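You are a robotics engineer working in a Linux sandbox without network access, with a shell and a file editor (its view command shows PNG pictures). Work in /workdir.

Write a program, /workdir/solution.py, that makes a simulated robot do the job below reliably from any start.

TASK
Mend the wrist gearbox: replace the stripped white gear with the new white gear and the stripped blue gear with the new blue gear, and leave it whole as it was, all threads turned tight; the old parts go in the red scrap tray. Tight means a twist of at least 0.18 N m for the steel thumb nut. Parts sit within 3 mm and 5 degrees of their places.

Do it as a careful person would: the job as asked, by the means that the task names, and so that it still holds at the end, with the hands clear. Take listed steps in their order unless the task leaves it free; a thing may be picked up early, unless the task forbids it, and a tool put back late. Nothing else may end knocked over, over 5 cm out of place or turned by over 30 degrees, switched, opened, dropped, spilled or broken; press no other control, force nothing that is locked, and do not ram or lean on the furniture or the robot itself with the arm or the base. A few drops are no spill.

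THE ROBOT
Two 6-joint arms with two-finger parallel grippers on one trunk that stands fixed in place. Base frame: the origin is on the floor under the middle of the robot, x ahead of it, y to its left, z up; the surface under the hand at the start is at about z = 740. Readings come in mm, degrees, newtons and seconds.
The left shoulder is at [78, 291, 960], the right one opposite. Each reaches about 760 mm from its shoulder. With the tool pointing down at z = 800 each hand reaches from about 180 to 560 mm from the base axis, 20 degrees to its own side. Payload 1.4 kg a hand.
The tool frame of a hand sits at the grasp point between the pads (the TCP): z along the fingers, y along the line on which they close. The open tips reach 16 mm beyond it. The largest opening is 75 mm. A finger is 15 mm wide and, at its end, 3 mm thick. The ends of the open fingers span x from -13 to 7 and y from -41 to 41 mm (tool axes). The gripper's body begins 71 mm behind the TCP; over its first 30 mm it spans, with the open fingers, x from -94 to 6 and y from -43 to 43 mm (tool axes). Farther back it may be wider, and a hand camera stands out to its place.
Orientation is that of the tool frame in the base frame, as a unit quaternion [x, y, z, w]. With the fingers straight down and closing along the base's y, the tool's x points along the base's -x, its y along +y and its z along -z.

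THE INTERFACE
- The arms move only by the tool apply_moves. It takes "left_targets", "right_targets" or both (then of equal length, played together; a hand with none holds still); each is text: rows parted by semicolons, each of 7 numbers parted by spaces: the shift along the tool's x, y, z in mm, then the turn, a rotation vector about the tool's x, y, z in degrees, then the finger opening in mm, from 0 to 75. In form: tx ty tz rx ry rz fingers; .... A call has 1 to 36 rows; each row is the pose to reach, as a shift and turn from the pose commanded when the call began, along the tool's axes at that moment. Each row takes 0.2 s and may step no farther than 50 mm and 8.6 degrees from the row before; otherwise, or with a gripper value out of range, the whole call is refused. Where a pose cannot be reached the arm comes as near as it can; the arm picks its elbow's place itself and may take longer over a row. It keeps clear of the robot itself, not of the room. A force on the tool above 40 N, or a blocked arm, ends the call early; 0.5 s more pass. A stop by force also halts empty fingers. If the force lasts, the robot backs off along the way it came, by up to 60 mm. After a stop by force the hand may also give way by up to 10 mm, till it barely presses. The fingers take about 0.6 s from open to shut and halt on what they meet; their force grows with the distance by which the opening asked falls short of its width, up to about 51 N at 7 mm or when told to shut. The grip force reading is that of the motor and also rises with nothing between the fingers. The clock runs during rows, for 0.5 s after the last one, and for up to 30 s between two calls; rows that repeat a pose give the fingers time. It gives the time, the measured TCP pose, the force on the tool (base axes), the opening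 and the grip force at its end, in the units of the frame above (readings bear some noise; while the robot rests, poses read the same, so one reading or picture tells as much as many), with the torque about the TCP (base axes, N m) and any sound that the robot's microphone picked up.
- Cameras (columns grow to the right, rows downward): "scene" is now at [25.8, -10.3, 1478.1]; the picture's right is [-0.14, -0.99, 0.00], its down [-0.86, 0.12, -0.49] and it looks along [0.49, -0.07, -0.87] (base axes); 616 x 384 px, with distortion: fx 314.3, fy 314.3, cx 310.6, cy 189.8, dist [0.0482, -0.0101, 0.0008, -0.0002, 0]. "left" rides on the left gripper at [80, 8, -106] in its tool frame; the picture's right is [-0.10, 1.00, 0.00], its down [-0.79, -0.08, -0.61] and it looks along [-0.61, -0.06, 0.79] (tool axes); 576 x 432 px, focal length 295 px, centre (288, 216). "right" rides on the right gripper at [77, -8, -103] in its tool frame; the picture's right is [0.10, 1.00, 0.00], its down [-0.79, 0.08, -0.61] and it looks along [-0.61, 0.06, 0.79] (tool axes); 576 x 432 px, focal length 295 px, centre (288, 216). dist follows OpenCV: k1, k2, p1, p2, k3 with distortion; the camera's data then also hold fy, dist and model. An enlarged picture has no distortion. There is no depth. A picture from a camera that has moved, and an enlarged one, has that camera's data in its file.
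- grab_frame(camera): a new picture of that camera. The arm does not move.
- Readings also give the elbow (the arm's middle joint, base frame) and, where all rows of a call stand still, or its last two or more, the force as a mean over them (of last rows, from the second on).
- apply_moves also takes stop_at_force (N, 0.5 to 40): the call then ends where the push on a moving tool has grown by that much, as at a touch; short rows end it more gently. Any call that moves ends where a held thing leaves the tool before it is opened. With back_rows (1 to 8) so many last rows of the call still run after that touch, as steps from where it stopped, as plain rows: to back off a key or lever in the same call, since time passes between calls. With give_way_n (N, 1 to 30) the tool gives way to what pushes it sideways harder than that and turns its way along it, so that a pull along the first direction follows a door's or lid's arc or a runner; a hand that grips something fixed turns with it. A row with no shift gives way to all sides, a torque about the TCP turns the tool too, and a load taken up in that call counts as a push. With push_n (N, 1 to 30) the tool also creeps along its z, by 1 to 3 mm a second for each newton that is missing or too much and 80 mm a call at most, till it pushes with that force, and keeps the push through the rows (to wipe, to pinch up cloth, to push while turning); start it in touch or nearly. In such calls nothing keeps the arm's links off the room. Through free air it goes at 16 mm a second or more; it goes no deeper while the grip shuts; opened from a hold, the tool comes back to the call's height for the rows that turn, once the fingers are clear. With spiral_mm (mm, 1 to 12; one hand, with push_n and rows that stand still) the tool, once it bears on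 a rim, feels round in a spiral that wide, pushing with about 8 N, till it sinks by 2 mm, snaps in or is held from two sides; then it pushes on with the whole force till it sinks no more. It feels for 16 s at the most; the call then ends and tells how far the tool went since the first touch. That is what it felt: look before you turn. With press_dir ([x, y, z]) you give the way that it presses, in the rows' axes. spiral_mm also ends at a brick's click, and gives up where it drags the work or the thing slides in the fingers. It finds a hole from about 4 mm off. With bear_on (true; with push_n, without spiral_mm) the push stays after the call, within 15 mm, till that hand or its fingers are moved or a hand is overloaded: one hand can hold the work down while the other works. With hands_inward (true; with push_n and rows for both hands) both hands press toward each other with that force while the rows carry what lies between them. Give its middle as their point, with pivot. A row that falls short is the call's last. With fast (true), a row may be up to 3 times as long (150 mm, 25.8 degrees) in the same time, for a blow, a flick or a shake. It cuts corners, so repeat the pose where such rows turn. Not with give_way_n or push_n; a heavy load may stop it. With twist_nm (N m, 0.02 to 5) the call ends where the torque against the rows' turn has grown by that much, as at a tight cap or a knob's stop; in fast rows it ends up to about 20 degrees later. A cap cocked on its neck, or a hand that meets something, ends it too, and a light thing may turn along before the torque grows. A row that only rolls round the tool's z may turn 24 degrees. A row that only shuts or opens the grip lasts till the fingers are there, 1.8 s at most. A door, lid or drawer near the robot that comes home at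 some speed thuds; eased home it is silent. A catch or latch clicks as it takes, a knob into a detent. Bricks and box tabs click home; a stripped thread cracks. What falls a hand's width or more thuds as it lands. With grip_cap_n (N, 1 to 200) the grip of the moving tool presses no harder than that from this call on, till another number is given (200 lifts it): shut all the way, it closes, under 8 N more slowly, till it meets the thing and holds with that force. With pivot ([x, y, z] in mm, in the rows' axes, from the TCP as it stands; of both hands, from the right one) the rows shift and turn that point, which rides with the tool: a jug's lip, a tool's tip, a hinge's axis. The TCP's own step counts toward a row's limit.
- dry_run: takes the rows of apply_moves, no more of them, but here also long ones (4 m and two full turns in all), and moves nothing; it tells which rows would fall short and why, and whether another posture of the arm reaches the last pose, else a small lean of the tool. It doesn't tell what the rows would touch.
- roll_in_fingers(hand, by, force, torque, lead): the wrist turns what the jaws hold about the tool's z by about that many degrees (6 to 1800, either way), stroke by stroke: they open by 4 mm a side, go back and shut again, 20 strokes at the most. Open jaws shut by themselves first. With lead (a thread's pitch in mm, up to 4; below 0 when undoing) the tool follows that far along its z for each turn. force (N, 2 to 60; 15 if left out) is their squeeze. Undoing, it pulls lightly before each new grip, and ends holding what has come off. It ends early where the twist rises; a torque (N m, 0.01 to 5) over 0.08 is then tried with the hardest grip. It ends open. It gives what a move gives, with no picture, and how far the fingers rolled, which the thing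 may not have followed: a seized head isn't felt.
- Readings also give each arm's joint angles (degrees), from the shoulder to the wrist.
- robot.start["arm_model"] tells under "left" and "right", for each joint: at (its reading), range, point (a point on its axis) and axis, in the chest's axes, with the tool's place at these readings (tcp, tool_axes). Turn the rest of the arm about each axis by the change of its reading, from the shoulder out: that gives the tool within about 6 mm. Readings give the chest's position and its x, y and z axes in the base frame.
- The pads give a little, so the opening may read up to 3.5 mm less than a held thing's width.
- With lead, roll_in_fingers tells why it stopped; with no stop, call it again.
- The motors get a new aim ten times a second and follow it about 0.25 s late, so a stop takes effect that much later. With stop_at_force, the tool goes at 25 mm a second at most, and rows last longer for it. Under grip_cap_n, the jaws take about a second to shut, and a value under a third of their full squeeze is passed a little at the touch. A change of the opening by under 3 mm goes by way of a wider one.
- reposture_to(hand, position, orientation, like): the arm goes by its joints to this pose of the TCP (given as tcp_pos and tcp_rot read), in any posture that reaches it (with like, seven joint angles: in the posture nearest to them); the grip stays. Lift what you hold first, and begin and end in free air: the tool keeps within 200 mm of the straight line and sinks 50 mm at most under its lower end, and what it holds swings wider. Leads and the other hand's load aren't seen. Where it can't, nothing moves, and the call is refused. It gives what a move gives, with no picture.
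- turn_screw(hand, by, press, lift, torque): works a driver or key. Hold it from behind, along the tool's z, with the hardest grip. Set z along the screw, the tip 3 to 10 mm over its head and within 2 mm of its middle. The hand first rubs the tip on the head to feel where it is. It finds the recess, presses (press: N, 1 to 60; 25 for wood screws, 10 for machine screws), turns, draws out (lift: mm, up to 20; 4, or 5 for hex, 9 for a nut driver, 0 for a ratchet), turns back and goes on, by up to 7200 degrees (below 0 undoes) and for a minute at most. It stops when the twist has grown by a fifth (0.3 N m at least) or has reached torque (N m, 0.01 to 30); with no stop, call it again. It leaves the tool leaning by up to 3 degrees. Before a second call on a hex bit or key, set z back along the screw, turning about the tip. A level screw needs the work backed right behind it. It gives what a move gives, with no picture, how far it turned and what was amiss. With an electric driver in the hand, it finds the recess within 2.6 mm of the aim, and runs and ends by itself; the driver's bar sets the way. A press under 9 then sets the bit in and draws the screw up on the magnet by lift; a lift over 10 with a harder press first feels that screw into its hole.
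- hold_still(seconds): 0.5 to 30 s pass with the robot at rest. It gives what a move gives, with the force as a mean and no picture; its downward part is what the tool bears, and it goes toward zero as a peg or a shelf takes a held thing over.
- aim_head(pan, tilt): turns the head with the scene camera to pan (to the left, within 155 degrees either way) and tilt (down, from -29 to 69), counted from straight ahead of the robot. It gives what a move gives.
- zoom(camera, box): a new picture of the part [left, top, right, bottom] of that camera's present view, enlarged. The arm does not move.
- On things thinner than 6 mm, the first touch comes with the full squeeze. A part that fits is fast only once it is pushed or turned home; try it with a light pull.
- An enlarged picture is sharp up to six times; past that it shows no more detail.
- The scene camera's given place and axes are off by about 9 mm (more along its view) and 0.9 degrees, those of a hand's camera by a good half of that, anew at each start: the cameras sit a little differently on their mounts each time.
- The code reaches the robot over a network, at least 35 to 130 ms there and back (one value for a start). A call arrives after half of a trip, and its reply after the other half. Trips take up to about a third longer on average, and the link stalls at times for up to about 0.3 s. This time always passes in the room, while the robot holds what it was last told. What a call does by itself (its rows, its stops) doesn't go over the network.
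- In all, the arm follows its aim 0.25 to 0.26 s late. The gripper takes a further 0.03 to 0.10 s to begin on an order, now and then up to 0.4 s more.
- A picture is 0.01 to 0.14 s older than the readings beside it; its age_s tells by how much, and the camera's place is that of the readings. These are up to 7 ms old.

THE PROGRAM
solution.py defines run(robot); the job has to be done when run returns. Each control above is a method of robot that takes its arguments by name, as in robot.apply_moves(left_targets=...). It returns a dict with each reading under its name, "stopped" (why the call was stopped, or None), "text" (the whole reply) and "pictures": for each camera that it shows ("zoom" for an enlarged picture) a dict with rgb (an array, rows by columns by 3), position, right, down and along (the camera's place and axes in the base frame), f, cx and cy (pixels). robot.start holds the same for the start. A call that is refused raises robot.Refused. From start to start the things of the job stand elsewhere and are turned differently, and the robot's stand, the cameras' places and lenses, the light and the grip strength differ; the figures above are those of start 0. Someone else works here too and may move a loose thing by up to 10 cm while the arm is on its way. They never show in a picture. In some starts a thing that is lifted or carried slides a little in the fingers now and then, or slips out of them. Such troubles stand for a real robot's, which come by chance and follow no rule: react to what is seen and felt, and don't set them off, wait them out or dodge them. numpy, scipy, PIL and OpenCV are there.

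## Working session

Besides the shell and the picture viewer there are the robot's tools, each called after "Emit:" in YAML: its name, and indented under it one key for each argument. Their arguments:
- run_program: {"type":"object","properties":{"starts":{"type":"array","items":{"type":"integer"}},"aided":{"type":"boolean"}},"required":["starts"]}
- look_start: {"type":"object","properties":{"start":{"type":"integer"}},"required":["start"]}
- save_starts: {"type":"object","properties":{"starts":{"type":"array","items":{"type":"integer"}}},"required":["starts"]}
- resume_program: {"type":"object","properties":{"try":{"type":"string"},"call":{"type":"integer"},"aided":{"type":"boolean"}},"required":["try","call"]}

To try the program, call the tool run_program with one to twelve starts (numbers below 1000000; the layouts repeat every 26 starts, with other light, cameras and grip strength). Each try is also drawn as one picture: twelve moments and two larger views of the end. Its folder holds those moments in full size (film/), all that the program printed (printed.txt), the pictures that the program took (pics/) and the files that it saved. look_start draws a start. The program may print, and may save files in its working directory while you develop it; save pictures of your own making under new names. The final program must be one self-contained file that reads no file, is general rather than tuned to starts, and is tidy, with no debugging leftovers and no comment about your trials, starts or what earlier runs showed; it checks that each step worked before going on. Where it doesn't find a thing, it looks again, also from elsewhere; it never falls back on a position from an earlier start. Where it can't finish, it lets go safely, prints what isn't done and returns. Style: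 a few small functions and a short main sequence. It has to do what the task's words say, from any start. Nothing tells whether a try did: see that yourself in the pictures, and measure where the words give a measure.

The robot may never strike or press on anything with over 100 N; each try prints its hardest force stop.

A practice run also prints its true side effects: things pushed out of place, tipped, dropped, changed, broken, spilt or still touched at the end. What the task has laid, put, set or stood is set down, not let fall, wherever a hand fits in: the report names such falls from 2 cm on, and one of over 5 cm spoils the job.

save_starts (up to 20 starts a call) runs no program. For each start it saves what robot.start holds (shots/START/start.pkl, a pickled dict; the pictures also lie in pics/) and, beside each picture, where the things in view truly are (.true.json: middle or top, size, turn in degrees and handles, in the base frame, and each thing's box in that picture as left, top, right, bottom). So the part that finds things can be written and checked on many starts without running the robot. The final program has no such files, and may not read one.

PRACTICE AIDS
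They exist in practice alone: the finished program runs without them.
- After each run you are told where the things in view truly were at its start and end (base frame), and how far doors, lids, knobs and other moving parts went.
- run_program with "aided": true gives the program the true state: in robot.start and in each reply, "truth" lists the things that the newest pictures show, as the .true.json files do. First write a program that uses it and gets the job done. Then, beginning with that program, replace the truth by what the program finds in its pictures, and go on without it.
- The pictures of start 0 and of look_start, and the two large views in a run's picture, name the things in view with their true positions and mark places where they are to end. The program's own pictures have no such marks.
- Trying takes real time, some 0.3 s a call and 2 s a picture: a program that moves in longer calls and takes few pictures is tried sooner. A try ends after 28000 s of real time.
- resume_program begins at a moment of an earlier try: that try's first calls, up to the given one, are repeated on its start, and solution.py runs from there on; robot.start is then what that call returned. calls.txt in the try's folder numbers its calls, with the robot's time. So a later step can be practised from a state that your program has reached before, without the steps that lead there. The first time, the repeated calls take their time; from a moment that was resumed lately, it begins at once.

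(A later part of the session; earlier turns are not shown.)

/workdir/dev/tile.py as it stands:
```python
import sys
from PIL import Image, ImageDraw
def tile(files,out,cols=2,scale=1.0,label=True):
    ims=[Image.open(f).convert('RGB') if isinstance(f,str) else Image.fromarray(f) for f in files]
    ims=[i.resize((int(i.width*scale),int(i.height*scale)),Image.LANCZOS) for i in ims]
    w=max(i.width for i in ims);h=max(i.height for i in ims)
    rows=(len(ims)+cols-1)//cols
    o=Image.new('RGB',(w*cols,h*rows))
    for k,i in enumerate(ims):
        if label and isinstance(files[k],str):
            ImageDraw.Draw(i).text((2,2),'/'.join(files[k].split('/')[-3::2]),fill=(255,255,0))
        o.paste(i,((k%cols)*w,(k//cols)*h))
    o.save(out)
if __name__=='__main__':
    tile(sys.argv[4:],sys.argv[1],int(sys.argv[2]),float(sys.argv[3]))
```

View /tmp/a.png

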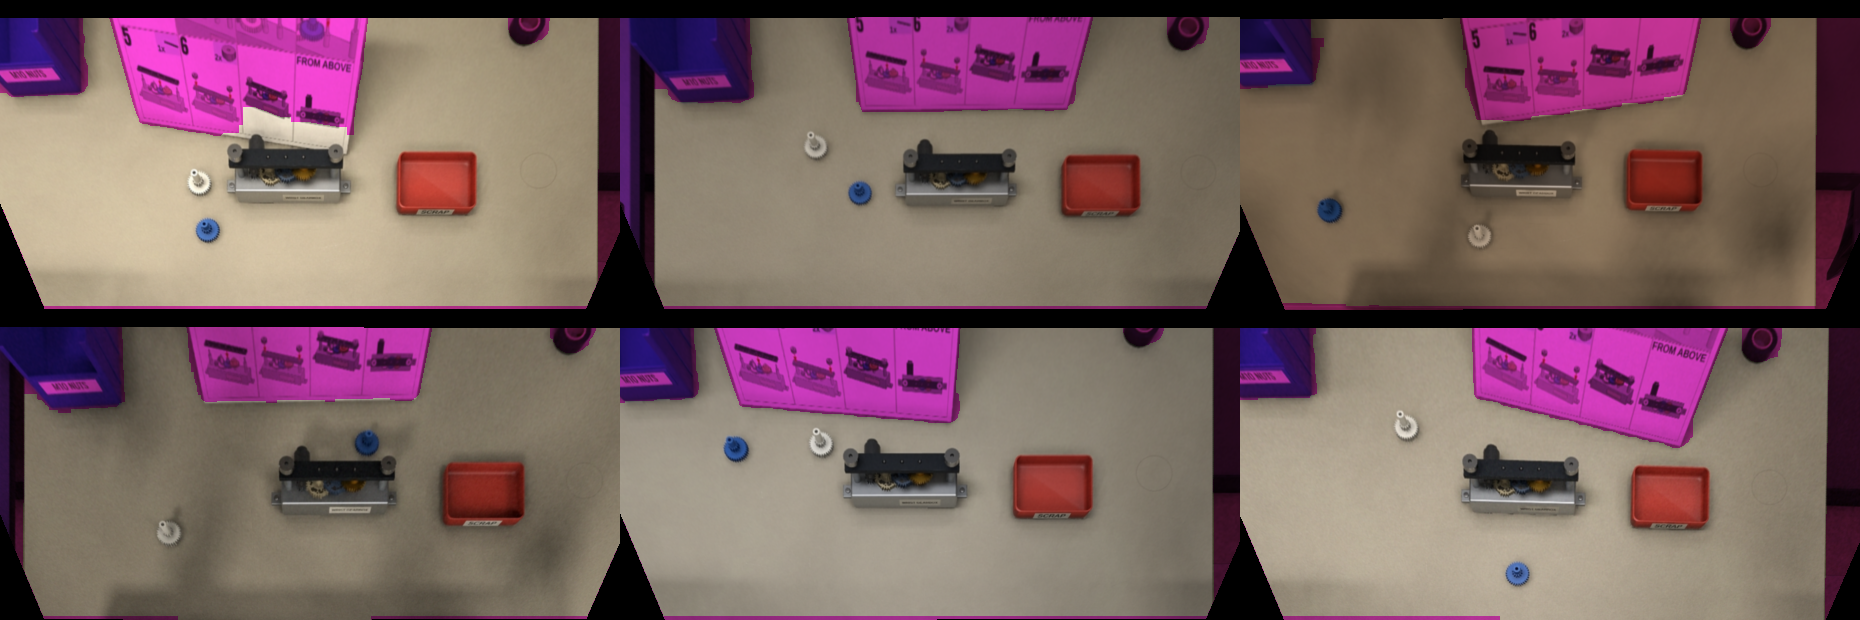

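```bash
cd /workdir; wc -l dev/mend.py; sed -n 1,330p dev/mend.py
```

```text
1219 dev/mend.py
"""Mend the wrist gearbox: swap its two stripped gears and close it up again.

Lengths are in mm and angles in degrees. A pose is a 4x4 matrix, in the base frame
unless said otherwise. Things are located by fitting their outlines to the edges in
a picture. Each look at the gearbox also corrects the arm's idea of its own pose.
"""
import cv2
import numpy as np
from numpy.linalg import inv, norm
from scipy.spatial.transform import Rotation
from scipy.stats import qmc

TABLE = 740.0           # height of the work surface
TRAVEL = TABLE + 150    # finger ends clear everything on it at this height
THREAD = 6              # turns (and mm) from a nut's first bite to its seat
TIGHT = 0.33            # N m read on a nut, to have 0.18 beyond the joints' friction
UP = np.array([0.0, 0.0, 1.0])


class Mishap(Exception):
    """A step did not work out; it may be tried again."""


class Stuck(Exception):
    """The job cannot be finished."""


# ------------------------------------------------------------------ geometry

def unit(v):
    return v / norm(v, axis=-1, keepdims=True)


def pose(shift=(0, 0, 0), turn=(0, 0, 0)):
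    T = np.eye(4)
    T[:3, :3] = Rotation.from_rotvec(turn, degrees=True).as_matrix()
    T[:3, 3] = shift
    return T


def frame(origin, axes):
    return pose(origin, Rotation.from_matrix(np.transpose(axes)).as_rotvec(degrees=True))


def twist(T):
    return np.r_[T[:3, 3], Rotation.from_matrix(T[:3, :3]).as_rotvec(degrees=True)]


def apply(T, points):
    return np.asarray(points, float) @ T[:3, :3].T + T[:3, 3]


def nudge(T, shift, turn=(0, 0, 0)):
    """T shifted, and turned about its own origin, along the base's axes."""
    return pose(T[:3, 3] + shift, turn) @ pose(-T[:3, 3]) @ T


def gap(A, B):
    """The shift and turn that nudge B onto A."""
    return np.r_[A[:3, 3] - B[:3, 3], twist(A @ inv(B))[3:]]


def spin(angle):
    return pose(turn=angle * UP)


def heading(v):
    return np.degrees(np.arctan2(v[1], v[0]))


def wrap(angle):
    return (angle + 180) % 360 - 180


def aim(point, yaw, tilt):
    """The tool with its finger ends at point, leaning by tilt toward the heading yaw."""
    return pose(point, yaw * UP) @ pose(turn=(0, 180 - tilt, 0)) @ pose(-16 * UP)


# ------------------------------------------------------------------ shapes
# An outline is an array of rows: a point on an edge, then that edge's direction.

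def line(a, b, step=2.0):
    a, b = np.array(a, float), np.array(b, float)
    n = max(2, int(norm(b - a) / step))
    return np.c_[a + (np.arange(n)[:, None] + 0.5) / n * (b - a), np.tile(unit(b - a), (n, 1))]


def ring(radius, z, y=0):
    a = np.linspace(0, 2 * np.pi, max(12, int(4 * radius)), endpoint=False)
    cos, sin = np.cos(a), np.sin(a)
    return np.c_[radius * cos, radius * sin + y, 0 * a + z, -sin, cos, 0 * a]


def rectangle(x, y, z, corner=0):
    return np.vstack([line((s * x, corner - y, z), (s * x, y - corner, z), 3) for s in (-1, 1)]
                     + [line((corner - x, s * y, z), (x - corner, s * y, z)) for s in (-1, 1)])


def moved(T, outline):
    return np.c_[apply(T, outline[:, :3]), outline[:, 3:] @ T[:3, :3].T]


def teeth():
    """The outline of a 30-tooth wheel, 8 mm thick."""
    flank = np.array([[21.6, 1.02, 7.9, 1, -0.08, 0], [23.2, 0.65, 7.9, 0.92, -0.39, 0],
                      [23.2, 0.65, 0, 0.92, -0.39, 0]])
    tooth = np.vstack([flank, flank * [1, -1, 1, 1, -1, 1], [23.9, 0, 7.9, 0, 1, 0],
                       [23.9, 0, 0, 0, 1, 0], [20.6, 2.16, 7.9, -0.1, 1, 0]])
    return np.vstack([moved(spin(angle), tooth) for angle in range(0, 360, 12)])


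class Rod:
    """An upright cylinder."""

    def __init__(self, radius, low, high, y=0):
        self.radius, self.low, self.high, self.axis = radius, low, high, np.array([0, y, 0.0])

    def outline(self, eye):
        toward = (eye - self.axis) * [1, 1, 0]
        cos = min(1, self.radius / norm(toward))
        along, across = unit(toward) * cos, np.cross(UP, unit(toward)) * np.sqrt(1 - cos ** 2)
        feet = [self.axis + self.radius * (along + s * across) for s in (-1, 1)]
        return np.vstack([ring(self.radius, z, self.axis[1]) for z in (self.low, self.high)]
                         + [line(p + self.low * UP, p + self.high * UP) for p in feet])

    def hides(self, points, rays):
        span = (np.array([self.low + 0.25, self.high - 0.25]) - points[:, 2:]) / rays[:, 2:]
        enter, leave = np.sort(span).clip(0, 1).T
        start, way = (points - self.axis)[:, :2], rays[:, :2]
        t = np.clip(-(start * way).sum(1) / (way ** 2).sum(1), enter, leave)
        return (leave > enter) & (norm(start + t[:, None] * way, axis=1) < self.radius - 0.25)

    def distance(self, points):
        out = norm((points - self.axis)[:, :2], axis=1) - self.radius
        return np.hypot(out.clip(0), (points[:, 2] - self.high).clip(0))


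class Block:
    """A box between two corners."""

    def __init__(self, low, high):
        self.low, self.high = np.array(low, float), np.array(high, float)

    def hides(self, points, rays):
        a, b = (self.low + 0.25 - points) / rays, (self.high - 0.25 - points) / rays
        return np.minimum(a, b).max(1).clip(0) < np.maximum(a, b).min(1).clip(max=1)

    def distance(self, points):
        return norm(points - points.clip(self.low, self.high), axis=1)


class Thing:
    """A shape with its origin in the middle of its underside, and its pose, if known.

    rods and marks make up its outline, bulk is the rest of its body, top is the flat
    outline by which it is spotted from afar, and tint is its log colour over the table's.
    """

    def __init__(self, name, top, tint, rods=(), bulk=(), marks=()):
        self.name, self.top, self.tint = name, top, np.array(tint)
        self.rods, self.solids, self.marks = list(rods), [*rods, *bulk], list(marks)
        self.round = np.ptp(norm(top[:, :2], axis=1)) < 1
        self.height = top[0, 2]
        self.pose = None

    def outline(self, eye):
        return np.vstack([rod.outline(eye) for rod in self.rods] + self.marks)

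    def hides(self, points, eye, place):
        points, eye = apply(inv(place), points), apply(inv(place), eye)
        return np.any([solid.hides(points, eye - points + 1e-6) for solid in self.solids], axis=0)

    def distance(self, points):
        points = apply(inv(self.pose), points)
        return np.min([solid.distance(points) for solid in self.solids], axis=0)


class Part(Thing):
    """A loose part of the gearbox.

    seat is its (y, z) there and entry the height of the pin that it goes onto. It is
    gripped from the height grip_z up, where it is width wide.
    """

    def __init__(self, name, seat, entry, grip_z, width, **shape):
        super().__init__(name, **shape)
        self.seat, self.entry, self.grip_z, self.width = pose((0, *seat)), entry, grip_z, width
        self.opening = width + 13
        self.where = 'gearbox'


def gear(name, tint, seat, hub_radius, hub_low, grip_z):
    high = 79 - seat[1]
    return Part(name, seat, 88.5, grip_z, 2 * hub_radius - 1, top=ring(23, 8), tint=tint,
                rods=[Rod(hub_radius, hub_low, high)], bulk=[Rod(22.5, 0, 7.9), Rod(10.5, 8, hub_low)],
                marks=[teeth(), ring(3.15, high)])


def thumb_nut(name, y):
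    return Part(name, (y, 88), 100, 4, 25, top=ring(13, 15), tint=(-0.4, -0.3, -0.2),
                rods=[Rod(12.95, 4.8, 15)], bulk=[Rod(8.1, 0, 4.8)],
                marks=[ring(8.1, 0), ring(3.2, 15), moved(spin(15), ring(3.2, 15))])


def bearing_bar():
    top = rectangle(14.9, 101.9, 8)
    holes = [ring(3.5, 8, y) for y in (-88, -31.5, 0, 31.5, 88)]
    return Part('bearing bar', (0, 80), 100, 0.5, 30, top=top, tint=(-1.2, -1.1, -0.9),
                bulk=[Block((-14.9, -101.9, 0), (14.9, 101.9, 8))],
                marks=[top, rectangle(14.9, 101.9, 0), *holes])


def casing():
    label = [(-30.4, 9.2, 6), (-30.4, -72.2, 6), (-30.4, -72.2, 26.3), (-30.4, 9.2, 26.3)]
    rods, marks = [], [line(label[i - 1], label[i], 2.5) for i in range(4)]
    for s in (-1, 1):
        rods += [Rod(6.95, 40, 80, 88 * s), Rod(2.95, 80, 98.3, 88 * s)]
        marks += [ring(1.9, 99.9, 88 * s), ring(4.55, 8.5, 114 * s),
                  line((-10, 123.7 * s, 5.5), (10, 123.7 * s, 5.5))]
    for y, collar in ((-31.5, 58.8), (0, 49.8), (31.5, 40.9)):
        rods += [Rod(5.5, 40, collar, y), Rod(3, collar, 85.3, y)]
        marks += [ring(1.4, 88.5, y)]
    bulk = [Block((-30, -102, 0), (30, 102, 39.5)), Block((-12, -124, 0), (12, 124, 5.5)),
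            Block((30, 48, 0), (78, 78, 35)), Rod(10.5, 40, 49, 63)]
    return Thing('gearbox', rectangle(14.9, 101.9, 88), (-1.2, -1.1, -0.9), rods, bulk, marks)


def scrap_tray():
    rim = rectangle(54.5, 74.5, 27.5, corner=12)
    walls = [Block((x - 1, -73, 0), (x + 1, 73, 27.5)) for x in (-52, 52)]
    walls += [Block((-53, y - 1, 0), (53, y + 1, 27.5)) for y in (-72, 72)]
    return Thing('red scrap tray', rim, (0, -1, -0.9), bulk=[Block((-52, -72, 0), (52, 72, 4)), *walls],
                 marks=[rim, rectangle(53.5, 73.5, 3, corner=12)])


# ------------------------------------------------------------------ fitting outlines

class View:
    """A picture with the pose of its camera. Pixels under the given hulls are not used."""

    def __init__(self, picture, camera, hulls=()):
        self.image = cv2.GaussianBlur(picture['rgb'].astype(np.float32), (0, 0), 0.8)
        self.camera, self.eye, self.f = camera, camera[:3, 3], picture['f']
        self.centre = np.array([picture['cx'], picture['cy']]) - 0.5
        self.size = np.array(self.image.shape[1::-1])
        self.clear = np.zeros(self.image.shape[:2], np.uint8)
        self.clear[3:-3, 3:-3] = 1
        for hull in hulls:
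            cv2.fillConvexPoly(self.clear, cv2.convexHull(self.project(hull).astype(np.int32)), 0)

    def project(self, points):
        p = apply(inv(self.camera), points)
        return p[..., :2] / p[..., 2:].clip(1) * self.f + self.centre

    def sample(self, uv):
        return cv2.remap(self.image, uv.astype(np.float32), None, cv2.INTER_LINEAR,
                         borderMode=cv2.BORDER_REPLICATE)

    def shows(self, uv):
        uv = uv.clip(0, self.size - 1).astype(int)
        return self.clear[uv[..., 1], uv[..., 0]] > 0

    def trace(self, outline):
        """Which rows of an outline are in the picture, their pixels and their normals."""
        uv = self.project(outline[:, :3])
        along = unit(self.project(outline[:, :3] + 0.05 * outline[:, 3:]) - uv + 1e-12)
        seen = self.shows(uv)
        return seen, uv[seen], along[seen, ::-1] * [1, -1]

    def crossings(self, uv, normals, reach):
        """Offsets and strengths (0 to 1) of the picture's edges along each normal."""
        steps = np.arange(-reach - 2, reach + 3)
        across = uv[:, None] + steps[:, None] * normals[:, None]
        profile = np.mean([self.sample(across + k * normals[:, None, ::-1] * [1, -1]) for k in range(-2, 3)], 0)
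        slope = norm(profile[:, 2:] - profile[:, :-2], axis=2)
        a, b, c = slope[:, :-2], slope[:, 1:-1], slope[:, 2:]
        peak = (b > a) & (b >= c)
        contrast = (b / (profile[:, 2:-2].mean(2) + 25)) ** 2
        return (steps[2:-2] + peak * 0.5 * (a - c) / np.minimum(a - 2 * b + c, -1e-9),
                peak * contrast / (contrast + 0.06 ** 2))


def edge_maps(image, clear, shrink):
    """How much more edge than usual each pixel has, for twelve directions."""
    smooth = cv2.GaussianBlur(np.log(image + 25), (0, 0), 0.4 * shrink)
    gx, gy = cv2.Sobel(smooth, -1, 1, 0) / 4, cv2.Sobel(smooth, -1, 0, 1) / 4
    xx, xy, yy = (gx * gx).sum(2), (gx * gy).sum(2), (gy * gy).sum(2)
    maps = []
    for angle in np.arange(12) * np.pi / 6:
        aligned = ((xx - yy) * np.cos(angle) + 2 * xy * np.sin(angle)).clip(0) / (xx + yy + 1e-9)
        edge = (aligned ** 4 * (xx + yy) / (xx + yy + 0.06 ** 2) * clear).astype(np.float32)
        edge = cv2.resize(edge, None, fx=1 / shrink, fy=1 / shrink, interpolation=cv2.INTER_AREA)
        maps.append(cv2.GaussianBlur(edge, (0, 0), 0.8) - 0.7 * cv2.blur(edge, (13, 13)))
    return np.array(maps)


def direction_bins(normals):
    return np.round(np.arctan2(normals[:, 1], normals[:, 0]) / np.pi * 12).astype(int) % 12


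def rough_poses(view, outline, guess, doubt, reach):
    """Likely poses: samples around the guess, each slid over the picture to its best match."""
    shrink = 2 if reach < 70 else 3
    r = int(reach / shrink)
    maps = np.pad(edge_maps(view.image, view.clear, shrink), ((0, 0), (r, r + 1), (r, r + 1)))
    windows = np.lib.stride_tricks.sliding_window_view(maps, (2 * r + 1, 2 * r + 1), (1, 2))
    middle = outline[:, :3].mean(0)
    pixel = view.project(apply(guess, middle))

    def slid(T, uv):
        ray = view.camera[:3, :3] @ np.r_[(uv - view.centre) / view.f, 1]
        turn = np.degrees(np.cross(unit(apply(T, middle) - view.eye), unit(ray)))
        return pose(view.eye, turn) @ pose(-view.eye) @ T

    ranked = []
    for x in (qmc.Halton(6, seed=0).random(64) - 0.5) * 3.4 @ np.linalg.cholesky(doubt).T:
        T = slid(guess @ pose(x[:3], x[3:]), pixel)
        _, uv, normals = view.trace(moved(T, outline))
        u, v = np.round((uv + 0.5) / shrink - 0.5).astype(int).T
        match = windows[direction_bins(normals), v, u].sum(0)
        shift = (np.array(np.unravel_index(match.argmax(), match.shape))[::-1] - r) * shrink
        ranked.append((match.max(), slid(T, pixel + shift)))
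    return [T for _, T in sorted(ranked, key=lambda item: -item[0])[:6]]


def refine(views, outline, T, guess, doubt, slack):
    """Pull an outline onto the edges within slack pixels: pose, score (0 to 1), covariance."""
    for tolerance in np.geomspace(slack, 0.7, 2 + int(2 * np.log(slack))):
        matches = []
```

```bash
cd /workdir; cat dev/offsurvey.py; ls runs | tail -30
```

```text
import sys;sys.path.insert(0,'/workdir/dev')
from mend import *
from tile import tile
import pickle,glob,time
np.set_printoptions(precision=2,suppress=True,linewidth=200)
class R: start=pickle.load(open('/workdir/shots/0/start.pkl','rb'))
def cam(p): return frame(p['position'],[p[a] for a in('right','down','along')])
class Cam:
    def __init__(s,d): s.d=d
    def pose(s): return cam(s.d['wide'])
    def zoom(s,P,half):
        vs=[View(p,cam(p)) for p in list(s.d['near'].values())+s.d['tiles']]
        for v in vs:
            uv=v.project(P+np.array([[0,-1,0],[0,1,0],[.6,0,0],[-.6,0,0]])*half*.7)
            if v.shows(uv).all(): return v
        return vs[-2] if P[1]<0 else vs[-1]
ims=[]
for f in sorted(glob.glob('runs/018_*/survey.pkl')):
    d=pickle.load(open(f,'rb'));b=Bench(R);S=Survey([View(p,cam(p)) for p in d['tiles']]);c=Cam(d)
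    tr={t['name']:np.array(t['centre']) for t in d['truth'] if 'centre' in t}
    see=b.see;sc=[]
    def see2(*a): r=see(*a);sc.append(round(float(r[1]),2));return r
    b.see=see2;b.vantages=lambda:iter([(c,S)]);b.head=c;t0=time.time()
    try: b.find(b.box,b.tray,b.new_white,b.new_blue)
    except Stuck as e: print(e);continue
    out=f[9:16]+' %.1fs '%(time.time()-t0)+str(sc)
    im,_=S.map(8);tint=np.log(im+25)-np.log(cv2.medianBlur(im.astype(np.uint8),81)+25.)
    for t,n in((b.box,'bearing bar'),(b.tray,'red scrap tray'),(b.new_white,'white gear'),(b.new_blue,'blue gear')):
        out+=' | '+str(np.round(t.pose[:2,3]-tr[n][:2]))+('' if t.round else '%.1f'%heading(t.pose[:,0]))
        if t is not b.box: out+=str(np.median(S.read(tint,apply(t.pose,t.top[:,:3]*.7)),0))
    print(out)
    im=im.copy();im[b.room<0]*=[1,.3,1];ims.append(np.ascontiguousarray(im.astype(np.uint8).transpose(1,0,2)[::-1,::-1]))
tile(ims,'/tmp/a.png',3)
004_start0
005_start0
006_start0
007_start0
008_start0
008_start2
008_start7
009_start0
009_start2
009_start7
010_start0
011_start0
012_start0
013_start0
014_start0
015_start0
016_start0
017_start0
018_start52
018_start53
018_start57
018_start60
018_start62
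018_start65
018_start68
018_start69
018_start71
018_start72
018_start74
018_start77
```

```bash
cd /workdir; sed -n 330,780p dev/mend.py
```

```text
        matches = []
        for view in views:
            width = max(0.7, tolerance * (view.f / views[0].f) ** 0.5)
            seen, uv, normals = view.trace(moved(T, outline))
            if seen.any():
                matches.append((view, width, outline[seen, :3], uv, normals,
                                *view.crossings(uv, normals, int(2.5 * width) + 2)))
        for _ in range(3):
            hessian, hits = inv(doubt), [np.zeros(10)]
            pull = -hessian @ twist(inv(guess) @ T)
            for view, width, points, uv, normals, offsets, strengths in matches:
                misses = offsets - ((view.project(apply(T, points)) - uv) * normals).sum(1)[:, None]
                weights = strengths * np.exp(-0.5 * (misses / width) ** 2)
                miss, hit = misses[np.arange(len(uv)), weights.argmax(1)], weights.max(1)
                in_camera = inv(view.camera) @ T
                p = apply(in_camera, points)
                slope = np.c_[normals, -(normals * p[:, :2]).sum(1) / p[:, 2]] * view.f / p[:, 2:]
                slope = slope @ in_camera[:3, :3]
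                J = np.c_[slope, np.radians(np.cross(points, slope))]
                weighted = J.T * hit / (2 * width) ** 2
                hessian, pull = hessian + weighted @ J, pull + weighted @ miss
                hits.append(hit)
            step = np.linalg.solve(hessian, pull)
            T = T @ pose(step[:3], step[3:])
    return T, np.concatenate(hits).mean(), inv(hessian)


def fit(views, outline, guess, doubt):
    """Fit an outline whose pose is guess, with the covariance doubt in its own frame."""
    doubt = np.diag(np.square(doubt)) if np.ndim(doubt) == 1 else doubt
    middle = outline[:, :3].mean(0)
    shifts = [views[0].project(apply(guess @ pose(x[:3], x[3:]), middle)) for x in np.linalg.cholesky(doubt).T]
    spread = norm(shifts - views[0].project(apply(guess, middle)))
    starts = rough_poses(views[0], outline, guess, doubt, min(150, 8 + 2.2 * spread))
    T = max((refine(views[:1], outline, T, guess, doubt, 3) for T in starts), key=lambda found: found[1])[0]
    return refine(views, outline, T, guess, doubt, 1.5)


# ------------------------------------------------------------------ cameras

class Camera:
    """The head's camera, or that of a hand."""

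    def __init__(self, robot, name, hand=None):
        self.robot, self.name, self.hand = robot, name, hand
        self.picture = robot.start['pictures'][name]

    def pose(self):
        if self.hand:
            return self.hand.camera_pose()
        return frame(self.picture['position'], [self.picture[axis] for axis in ('right', 'down', 'along')])

    def view(self, picture):
        return View(picture, self.pose(), self.hand.finger_hulls() if self.hand else ())

    def wide(self):
        self.picture = self.robot.grab_frame(camera=self.name)['pictures'][self.name]
        return self.view(self.picture)

    def zoom(self, point, half_width):
        """A picture that reaches half_width mm to the left and right of point."""
        wide = View(self.picture, self.pose())
        depth = max(50, apply(inv(wide.camera), point)[2])
        half = np.clip(half_width / depth * wide.f / wide.size[0], 0.08, 0.49) * wide.size
        centre = wide.project(point).clip(half, wide.size - half)
        box = [int(edge) for edge in np.r_[centre - half, centre + half]]
        return self.view(self.robot.zoom(camera=self.name, box=box)['pictures']['zoom'])


class Survey:
    """Views of the bench, laid out as a map seen from above."""
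    CELL = 2
    GRID = np.dstack(np.meshgrid(np.arange(240, 860, CELL), np.arange(-620, 620, CELL)))

    def __init__(self, views):
        self.views = views

    def map(self, height):
        points = np.dstack([self.GRID, np.full(self.GRID.shape[:2], TABLE + height)])
        image, known = np.zeros(points.shape, np.float32), np.zeros(points.shape[:2], np.uint8)
        for view in self.views:
            uv = view.project(points)
            fresh = view.shows(uv) & (known == 0)
            image[fresh], known[fresh] = view.sample(uv)[fresh], 1
        return image, cv2.erode(known, np.ones((5, 5)))

    def read(self, layer, points):
        u, v = np.moveaxis(((points[..., :2] - self.GRID[0, 0]) / self.CELL).astype(int), -1, 0)
        return layer[v.clip(0, layer.shape[0] - 1), u.clip(0, layer.shape[1] - 1)]

    def spots(self, thing, count=5):
        """The poses at which the map looks most like the top of a thing, best first."""
        image, known = self.map(thing.height)
        maps = np.pad(edge_maps(image, known, 1), ((0, 0), (60, 60), (60, 60)))
        windows = np.lib.stride_tricks.sliding_window_view(maps, known.shape, (1, 2))
        tint = np.log(image + 25) - np.log(cv2.medianBlur(image.astype(np.uint8), 81) + 25.0)
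        like = np.exp(-(norm(tint - thing.tint, axis=2) / (0.3 + 0.4 * norm(thing.tint))) ** 2)
        yaws, scores = range(-90, -89 if thing.round else 90, 3), []
        for yaw in yaws:
            top = moved(spin(yaw), thing.top)
            cells = np.round(top[:, :2] / self.CELL).astype(int) + 60
            bins = direction_bins(top[:, 4:2:-1] * [1, -1])
            inside = cv2.fillConvexPoly(np.zeros((121, 121)), cv2.convexHull(cells.astype(np.int32)), 1)
            scores.append(sum(windows[b, v, u] for b, (u, v) in zip(bins, cells)) / len(top)
                          * cv2.filter2D(like, -1, inside / inside.sum()))
        best, spots = np.max(scores, axis=0), []
        for _ in range(count):
            v, u = np.unravel_index(best.argmax(), best.shape)
            spots.append(pose((*self.GRID[v, u], TABLE), yaws[np.argmax([s[v, u] for s in scores])] * UP))
            best[norm(self.GRID - self.GRID[v, u], axis=2) < 35] = -1
        return spots

    def room(self, things):
        """Each cell's distance from what is neither bare table nor one of things; below 0 inside it."""
        image, known = self.map(0)
        smooth = cv2.GaussianBlur(np.log(image + 25), (0, 0), 0.7)
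        slope = np.hypot(norm(cv2.Sobel(smooth, -1, 1, 0), axis=2), norm(cv2.Sobel(smooth, -1, 0, 1), axis=2))
        bare = ((slope < 0.45) & (known > 0)).astype(np.uint8)
        floor = np.dstack([self.GRID, np.full(known.shape, TABLE)]).reshape(-1, 3)
        for thing in things:
            covered = thing.hides(floor, self.views[0].eye, thing.pose).reshape(known.shape)
            bare |= cv2.dilate(covered.astype(np.uint8), np.ones((17, 17)))
        _, labels, stats, _ = cv2.connectedComponentsWithStats(cv2.erode(bare, np.ones((13, 13))))
        table = cv2.dilate((labels == 1 + stats[1:, cv2.CC_STAT_AREA].argmax()).astype(np.uint8), np.ones((13, 13)))
        table = cv2.morphologyEx(table, cv2.MORPH_CLOSE, np.ones((7, 7)))
        outside, inside = (cv2.distanceTransform(mask, cv2.DIST_L2, 5) for mask in (table, 1 - table))
        return (outside - inside) * self.CELL


# ------------------------------------------------------------------ arms

# One finger, shut, in the tool frame: corners of its pad, then of its back.
FINGER = np.array([[5.7, 0, 16], [-5.2, 0.05, 16.1], [-19.6, 0.15, -0.1], [-45, 2, -29], [-70, 0, -62],
                   [5.9, 3.05, 15], [6, 7.67, -11], [6.2, 16.6, -32.7], [6, 34, -62]])
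# The gripper's body, and the camera on its stalk.
BODY = np.array([[x, y, z] for x in (-94, -44, 6) for y in (-45, 0, 45) for z in (-71, -130)]
                + [[x, 0, -106] for x in (25, 45, 65)]
                + [[88 + x, y, -112 + z] for x, z in ((-14, 0), (0, 14), (14, 0)) for y in (-18, 18)], float)


def fingers(opening, rows):
    """Points or outline rows of a shut finger, as those of both fingers at an opening."""
    rows = rows + np.eye(rows.shape[1])[1] * opening / 2
    return rows, rows * np.resize([1, -1, 1], rows.shape[1])


class Chain:
    """An arm's kinematics."""
    JOINTS = [0, 1, 3, 4, 5, 6]

    def __init__(self, model, chest):
        self.rest, self.limits = np.array(model['at'])[self.JOINTS], np.array(model['range'])[self.JOINTS]
        self.points = np.array(model['point'])[self.JOINTS] + chest
        self.axes = unit(np.array(model['axis'])[self.JOINTS])
        self.tool = frame(np.add(model['tcp'], chest), model['tool_axes'])

    def forward(self, angles):
        """The tool's pose, and how it moves per degree of each joint."""
        T, axes, points = np.eye(4), [], []
        turns = Rotation.from_rotvec(self.axes * (angles - self.rest)[:, None], degrees=True).as_matrix()
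        for axis, point, turn in zip(self.axes, self.points, turns):
            axes.append(T[:3, :3] @ axis)
            points.append(apply(T, point))
            T[:3] = T[:3] @ np.block([[turn, (point - turn @ point)[:, None]], [np.eye(4)[3]]])
        T = T @ self.tool
        return T, np.c_[np.radians(np.cross(axes, T[:3, 3] - points)), axes].T

    def solve(self, target, angles, margin=0):
        """Joint angles for a pose, kept margin from their limits, and whether they reach it."""
        scale = np.array([1, 1, 1, 3.5, 3.5, 3.5])
        for _ in range(30):
            T, J = self.forward(angles)
            error, J = gap(target, T) * scale, J * scale[:, None]
            if norm(error) < 0.3:
                return angles, True
            step = np.linalg.solve(J.T @ J + 0.01 * np.eye(6), J.T @ error)
            angles = angles + step * min(1, 25 / np.abs(step).max())
            angles = angles.clip(self.limits[:, 0] + margin, self.limits[:, 1] - margin)
        return angles, False


class Hand:
    """One arm. Poses given to it and by it are true ones, not those that its motors read."""
    # The spread of what the readings miss: joint offsets, the frame's offset, the
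    # camera's turn on its mount, sag under load, and the joints' play.
    ERRORS = np.array([0.7, 1, 1, 2, 2, 2.5, 15, 15, 8, 0.3, 0.3, 1, 0.4, 0.4, 0.4,
                       0.5, 0.5, 0.5, 0.13, 0.05, 0.05, 0.1, 0.12, 0.15])

    def __init__(self, robot, name, side):
        self.robot, self.name, self.side, self.reply = robot, name, side, robot.start
        self.chain = Chain(robot.start['arm_model'][name], robot.start['chest position'])
        self.camera = Camera(robot, name, self)
        self.mount = frame((79.5, 7.6 * side, -105.3), [[-0.0965 * side, 0.9953, 0],
                           [-0.787, -0.0765 * side, -0.612], [-0.609, -0.059 * side, 0.791]])
        self.errors, self.doubt = np.zeros(len(self.ERRORS)), np.diag(self.ERRORS ** 2)
        self.command, self.in_step, self.opening = self.read_pose(), False, 75
        self.last_look, self.parked = self.angles(), False
        self.part, self.grasp = None, None      # what it holds, and its pose in that part's frame

    def get(self, reading):
        return np.array(self.reply[f'{self.name}_{reading}'])

    def angles(self):
        return self.get('joint angles')[Chain.JOINTS]

    def read_pose(self):
        return pose(self.get('tcp_pos'), Rotation.from_quat(self.get('tcp_rot')).as_rotvec(degrees=True))

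    def effect(self, angles):
        """How far each of the errors moves the tool."""
        T, J = self.chain.forward(angles)
        rigid = np.eye(6)
        rigid[:3, 3:] = np.radians(np.cross(np.eye(3), T[:3, 3] - (450, 0, TABLE + 60))).T
        return np.hstack([J, rigid, np.zeros((6, 3)), J[:, 1:4] * -J[2, 1:4] / 5.2, J])

    def pose(self, errors=None):
        offset = self.effect(self.angles()) @ (self.errors if errors is None else errors)
        return nudge(self.read_pose(), offset[:3], offset[3:])

    def camera_pose(self, errors=None):
        errors = self.errors if errors is None else errors
        return self.pose(errors) @ self.mount @ pose(turn=errors[12:15])

    def finger_hulls(self):
        pieces = FINGER[[0, 1, 2, 5, 6]] + [0, 0, 1], FINGER[[2, 3, 4, 6, 7, 8]]
        pieces = [np.vstack([piece + [0, y, 0] for y in (-0.7, 1)]) for piece in pieces]
        hulls = [hull for piece in pieces for hull in fingers(self.get('opening'), piece)]
        return [apply(self.pose(), hull) for hull in hulls + [BODY[BODY[:, 0] < 10]]]

    def command_for(self, target):
        command, angles = target, self.angles()
        for _ in range(2):
            angles, _ = self.chain.solve(command, angles)
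            offset = -self.effect(angles) @ self.errors
            command = nudge(target, offset[:3], offset[3:])
        return command

    def reaches(self, target):
        angles, reached = self.chain.solve(target, self.chain.rest, margin=6)
        return reached and angles[2] > 25

    def play(self, commands, openings, **options):
        """Run through commands. Returns whether one of the stops asked for has ended it."""
        rows = [' '.join(f'{value:.2f}' for value in (*twist(inv(self.command) @ command), opening))
                for command, opening in zip(commands, openings)]
        self.reply = self.robot.apply_moves(**{f'{self.name}_targets': ';'.join(rows)}, **options)
        self.command, self.opening, self.parked = commands[-1], openings[-1], False
        stopped = self.reply['stopped']
        if stopped or 'push_n' in options:
            self.command, self.in_step = self.read_pose(), False
        if self.part:
            part, part.pose = self.part, None
            if self.get('opening') < part.width - 5:
                self.part, part.where = None, 'table'
                raise Mishap(f'the {part.name} slipped out of the fingers')
            part.pose = self.pose() @ inv(self.grasp)
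        if stopped and not options:
            raise Mishap(f'the {self.name} arm was stopped: {stopped}')
        return bool(stopped)

    def glide(self, command, opening=None, step=30, rest=0, **options):
        way = gap(command, self.command)
        n = int(np.ceil(max(1, norm(way[:3]) / step, norm(way[3:]) / 8)))
        n = min(n, 36 - rest)
        commands = [nudge(self.command, *np.split(way * min(1, k / n), 2)) for k in range(1, n + rest + 1)]
        return self.play(commands, [self.opening if opening is None else opening] * len(commands), **options)

    def move(self, target, **options):
        return self.glide(self.command_for(target), **options)

    def rise(self, height, **options):
        return self.glide(nudge(self.command, height * UP), **options)

    def grip(self, opening):
        self.glide(self.command, opening)

    def turn(self, point, angle, **options):
        """Turn about the upright through a point."""
        pivot = apply(self.command @ inv(self.pose()), point)
        whole = [pose(pivot, a * UP) @ pose(-pivot) @ self.command
                 for a in np.linspace(0, angle, 2 + int(abs(angle) / 7))[1:]]
        return self.play(whole + whole[-1:], [self.opening] * (len(whole) + 1), **options)

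    def repose(self, command, angles):
        self.reply = self.robot.reposture_to(
            hand=self.name, position=command[:3, 3].tolist(), like=np.insert(angles, 2, 0).tolist(),
            orientation=Rotation.from_matrix(command[:3, :3]).as_quat().tolist())
        self.command, self.in_step = command, True

    def resync(self):
        """After a stop it is not known exactly what is commanded; command it afresh."""
        if not self.in_step:
            self.repose(self.read_pose(), self.angles())

    def travel(self, target, opening=None):
        """Go up, across, and down to a target."""
        lift = TRAVEL - apply(self.pose(), 16 * UP)[2]
        if lift > 10:
            self.rise(lift)
        self.resync()
        drop = TRAVEL - apply(target, 16 * UP)[2]
        if drop > 10:
            self.move(nudge(target, drop * UP), opening=opening, step=40)
        self.move(target, opening=opening, rest=1)

    def park(self):
        """Stand aside, out of the other arm's way and out of the head's view."""
        if not self.parked:
            tool = self.pose()
            self.travel(pose((240, 470 * self.side, TRAVEL + 60), (15 * self.side - heading(-tool[:3, 0])) * UP)
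                        @ pose(-tool[:3, 3]) @ tool)
            self.parked = True

    def find_mount(self):
        """Find where the camera sits, from the outline of the fingers."""
        outline = np.vstack([line(FINGER[a], FINGER[b], 1.5) for a, b in ((0, 1), (1, 2), (2, 3), (5, 6), (6, 7))]
                            + [line(FINGER[0] + [0, 0.2, 0], FINGER[0] + [0, 1, 0], 0.2)])
        view = self.camera.zoom(self.pose()[:3, 3], 50)
        view.clear[3:-3, 3:-3] = 1
        tool, score, _ = fit([view], np.vstack(fingers(self.get('opening'), outline)), self.pose(),
                             [5, 5, 5, 0.4, 0.4, 0.4])
        if score < 0.6:
            raise Mishap(f'the {self.name} camera does not make out its fingers')
        self.mount = inv(tool) @ self.pose() @ self.mount

    def correct(self, views, outline, place):
        """Update the errors (a Kalman step) from views of an outline that is known to be at place."""
        keep = np.r_[np.ones(18), np.exp(-np.abs(self.angles() - self.last_look) / 0.3 - 0.3)]
        self.errors, self.last_look = self.errors * keep, self.angles()
        self.doubt = self.doubt * np.outer(keep, keep) + np.diag(self.ERRORS ** 2 * (1 - keep ** 2))
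        H = np.transpose([twist(inv(place) @ views[0].camera @ inv(self.camera_pose(self.errors + 0.1 * e)) @ place)
                          for e in np.eye(len(self.errors))]) / 0.1
        expected = H @ self.doubt @ H.T + np.diag([0.2, 0.2, 0.2, 0.06, 0.06, 0.06]) ** 2
        seen, score, noise = fit(views, outline, place, 2 * expected)
        if score < 0.45:
            raise Mishap(f'the {self.name} camera does not make out the gearbox')
        gain = self.doubt @ H.T @ inv(expected + 4 * noise)
        self.errors = self.errors + gain @ twist(inv(place) @ seen)
        self.doubt = self.doubt - gain @ H @ self.doubt


# ------------------------------------------------------------------ the bench

class Bench:
    """What is known of the things, and how to see and reach them."""

    def __init__(self, robot):
        self.robot, self.head = robot, Camera(robot, 'scene')
        self.hands = [Hand(robot, 'left', 1), Hand(robot, 'right', -1)]
        self.box, self.tray, self.bar = casing(), scrap_tray(), bearing_bar()
        self.nuts = [thumb_nut('left thumb nut', 88), thumb_nut('right thumb nut', -88)]
        self.brass = gear('brass gear', (-0.1, -0.4, -1.2), (-31.5, 59), 12, 8, 9.5)
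        self.old_blue = gear('stripped blue gear', (-0.9, -0.6, -0.2), (0, 50), 6.6, 17, 18.5)
        self.old_white = gear('stripped white gear', (-0.2, -0.2, -0.2), (31.5, 41), 6.6, 17, 23)
        self.new_blue = gear('new blue gear', (-0.9, -0.4, 0.2), (0, 50), 6.6, 17, 18.5)
        self.new_white = gear('new white gear', (0.15, 0.2, 0.3), (31.5, 41), 6.6, 17, 23)
        self.new_blue.where = self.new_white.where = 'table'
        self.parts = [*self.nuts, self.bar, self.brass, self.old_blue, self.old_white, self.new_white, self.new_blue]
        self.survey = self.room = None

    def known(self, but=None):
        return [thing for thing in (self.box, self.tray, *self.parts) if thing.pose is not None and thing is not but]

    def outline(self, thing, place, eye):
        """What an eye sees of a thing at place, in the thing's frame. The gearbox includes its parts."""
        shapes = [(thing, place)]
        if thing is self.box:
            shapes += [(part, place @ (part.seat if part.pose is None else inv(thing.pose) @ part.pose))
                       for part in self.parts if part.where == 'gearbox']
        rows = [moved(T, shape.outline(apply(inv(T), eye))) for shape, T in shapes]
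        rows = np.vstack([edges if shape is thing or not shape.round else
                          edges[norm(edges[:, :2] - T[:2, 3], axis=1) < 20] for (shape, T), edges in zip(shapes, rows)])
        for shape, T in {**{other: other.pose for other in self.known()}, **dict(shapes)}.items():
            rows = rows[~shape.hides(rows[:, :3], eye, T)]
        return moved(inv(place), rows)

    def see(self, camera, thing, guess, doubt):
        """A thing's pose from a close look near a guess, and how well it fits there."""
        size = norm(thing.top[:, :2], axis=1).max()
        view = camera.zoom(apply(guess, thing.height / 2 * UP), 1.3 * size + 2.5 * doubt[0] + 15)
        outline = self.outline(thing, guess, view.eye)
        if view.trace(moved(guess, outline))[0].sum() < 25:
            return guess, 0
        return fit([view], outline, guess, doubt)[:2]

    def vantages(self):
        """Cameras with a survey of the bench: the head's, then those of the hands."""
        for hand in self.hands:
            hand.park()
        for pan in (0, 15):
            self.robot.aim_head(pan=pan, tilt=55)
            self.head.wide()
            yield self.head, Survey([self.head.zoom(np.array([490, y, TABLE]), 400) for y in (-290, 270)])
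        for hand in self.hands:
            for point, yaw in (((420, 330), -60), ((330, 150), 10)):
                hand.travel(aim((point[0], point[1] * hand.side, TRAVEL + 40), yaw * hand.side, 10))
                yield hand.camera, Survey([hand.camera.wide()])
            hand.park()

    def spot(self, camera, survey, thing):
        """Look closely at the likely spots in a survey; whether the thing is at one of them."""
        eye = camera.pose()[:3, 3]
        for guess in survey.spots(thing):
            if any(norm(other.pose[:3, 3] - guess[:3, 3]) < 20 for other in self.known(but=thing)):
                continue
            guess = guess if guess[0, 0] > 0 else guess @ spin(180)
            place, score = self.see(camera, thing, guess, [3, 3, 8, 1, 1, 3.6 if thing.round else 1.5])
            if score > 0.4:
                origin = eye + (place[:3, 3] - eye) * (TABLE - eye[2]) / (place[2, 3] - eye[2])
                thing.pose = pose(origin, heading(place[:3, 0]) * UP)
                return True
        return False

    def find(self, *things):
        """Search the bench for things."""
        for thing in things:
            thing.pose = None
        for camera, survey in self.vantages():
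            for thing in things:
                if thing.pose is None and self.spot(camera, survey, thing) and thing is self.box:
                    for part in self.parts:
                        part.pose = thing.pose @ part.seat if part.where == 'gearbox' else part.pose
            if camera is self.head:
                self.survey = survey
            missing = [thing.name for thing in things if thing.pose is None]
            if not missing:
                held = [hand.part for hand in self.hands]
                self.room = self.survey.room([thing for thing in self.known() if thing not in held])
                return
        raise Stuck('cannot find the ' + ' or the '.join(missing))

    def orient(self, hand, point):
        """Correct a hand's idea of its pose by a look at the gearbox near a point."""
        views = [hand.camera.wide(), hand.camera.zoom((point + apply(self.box.pose, 60 * UP)) / 2, 85)]
        hand.correct(views, self.outline(self.box, self.box.pose, views[0].eye), self.box.pose)

    def use(self, hand):
        for other in self.hands:
            if other is not hand:
                other.park()

    def awkwardness(self, hand, part, place, tool):
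        """The cost of working with the tool so on a part at place; None where it has no room."""
        ribs = np.vstack([line(FINGER[a], FINGER[b], 8)[:, :3] for a, b in ((1, 2), (2, 3), (3, 4), (5, 6), (6, 7), (7, 8))])
        points = apply(tool, np.vstack([BODY, *fingers(part.opening, np.vstack([FINGER, ribs]))]))
        others = self.known(but=part)
        clutter = self.survey.read(self.room, points) + 0.3 * (points[:, 2] - TABLE)
        room = np.min([other.distance(points) for other in others] + [clutter], axis=0)
        room[:len(BODY)] = np.minimum(room[:len(BODY)] - 5, points[:len(BODY), 2] - TABLE)
        if room.min() < 1:
            return None
```

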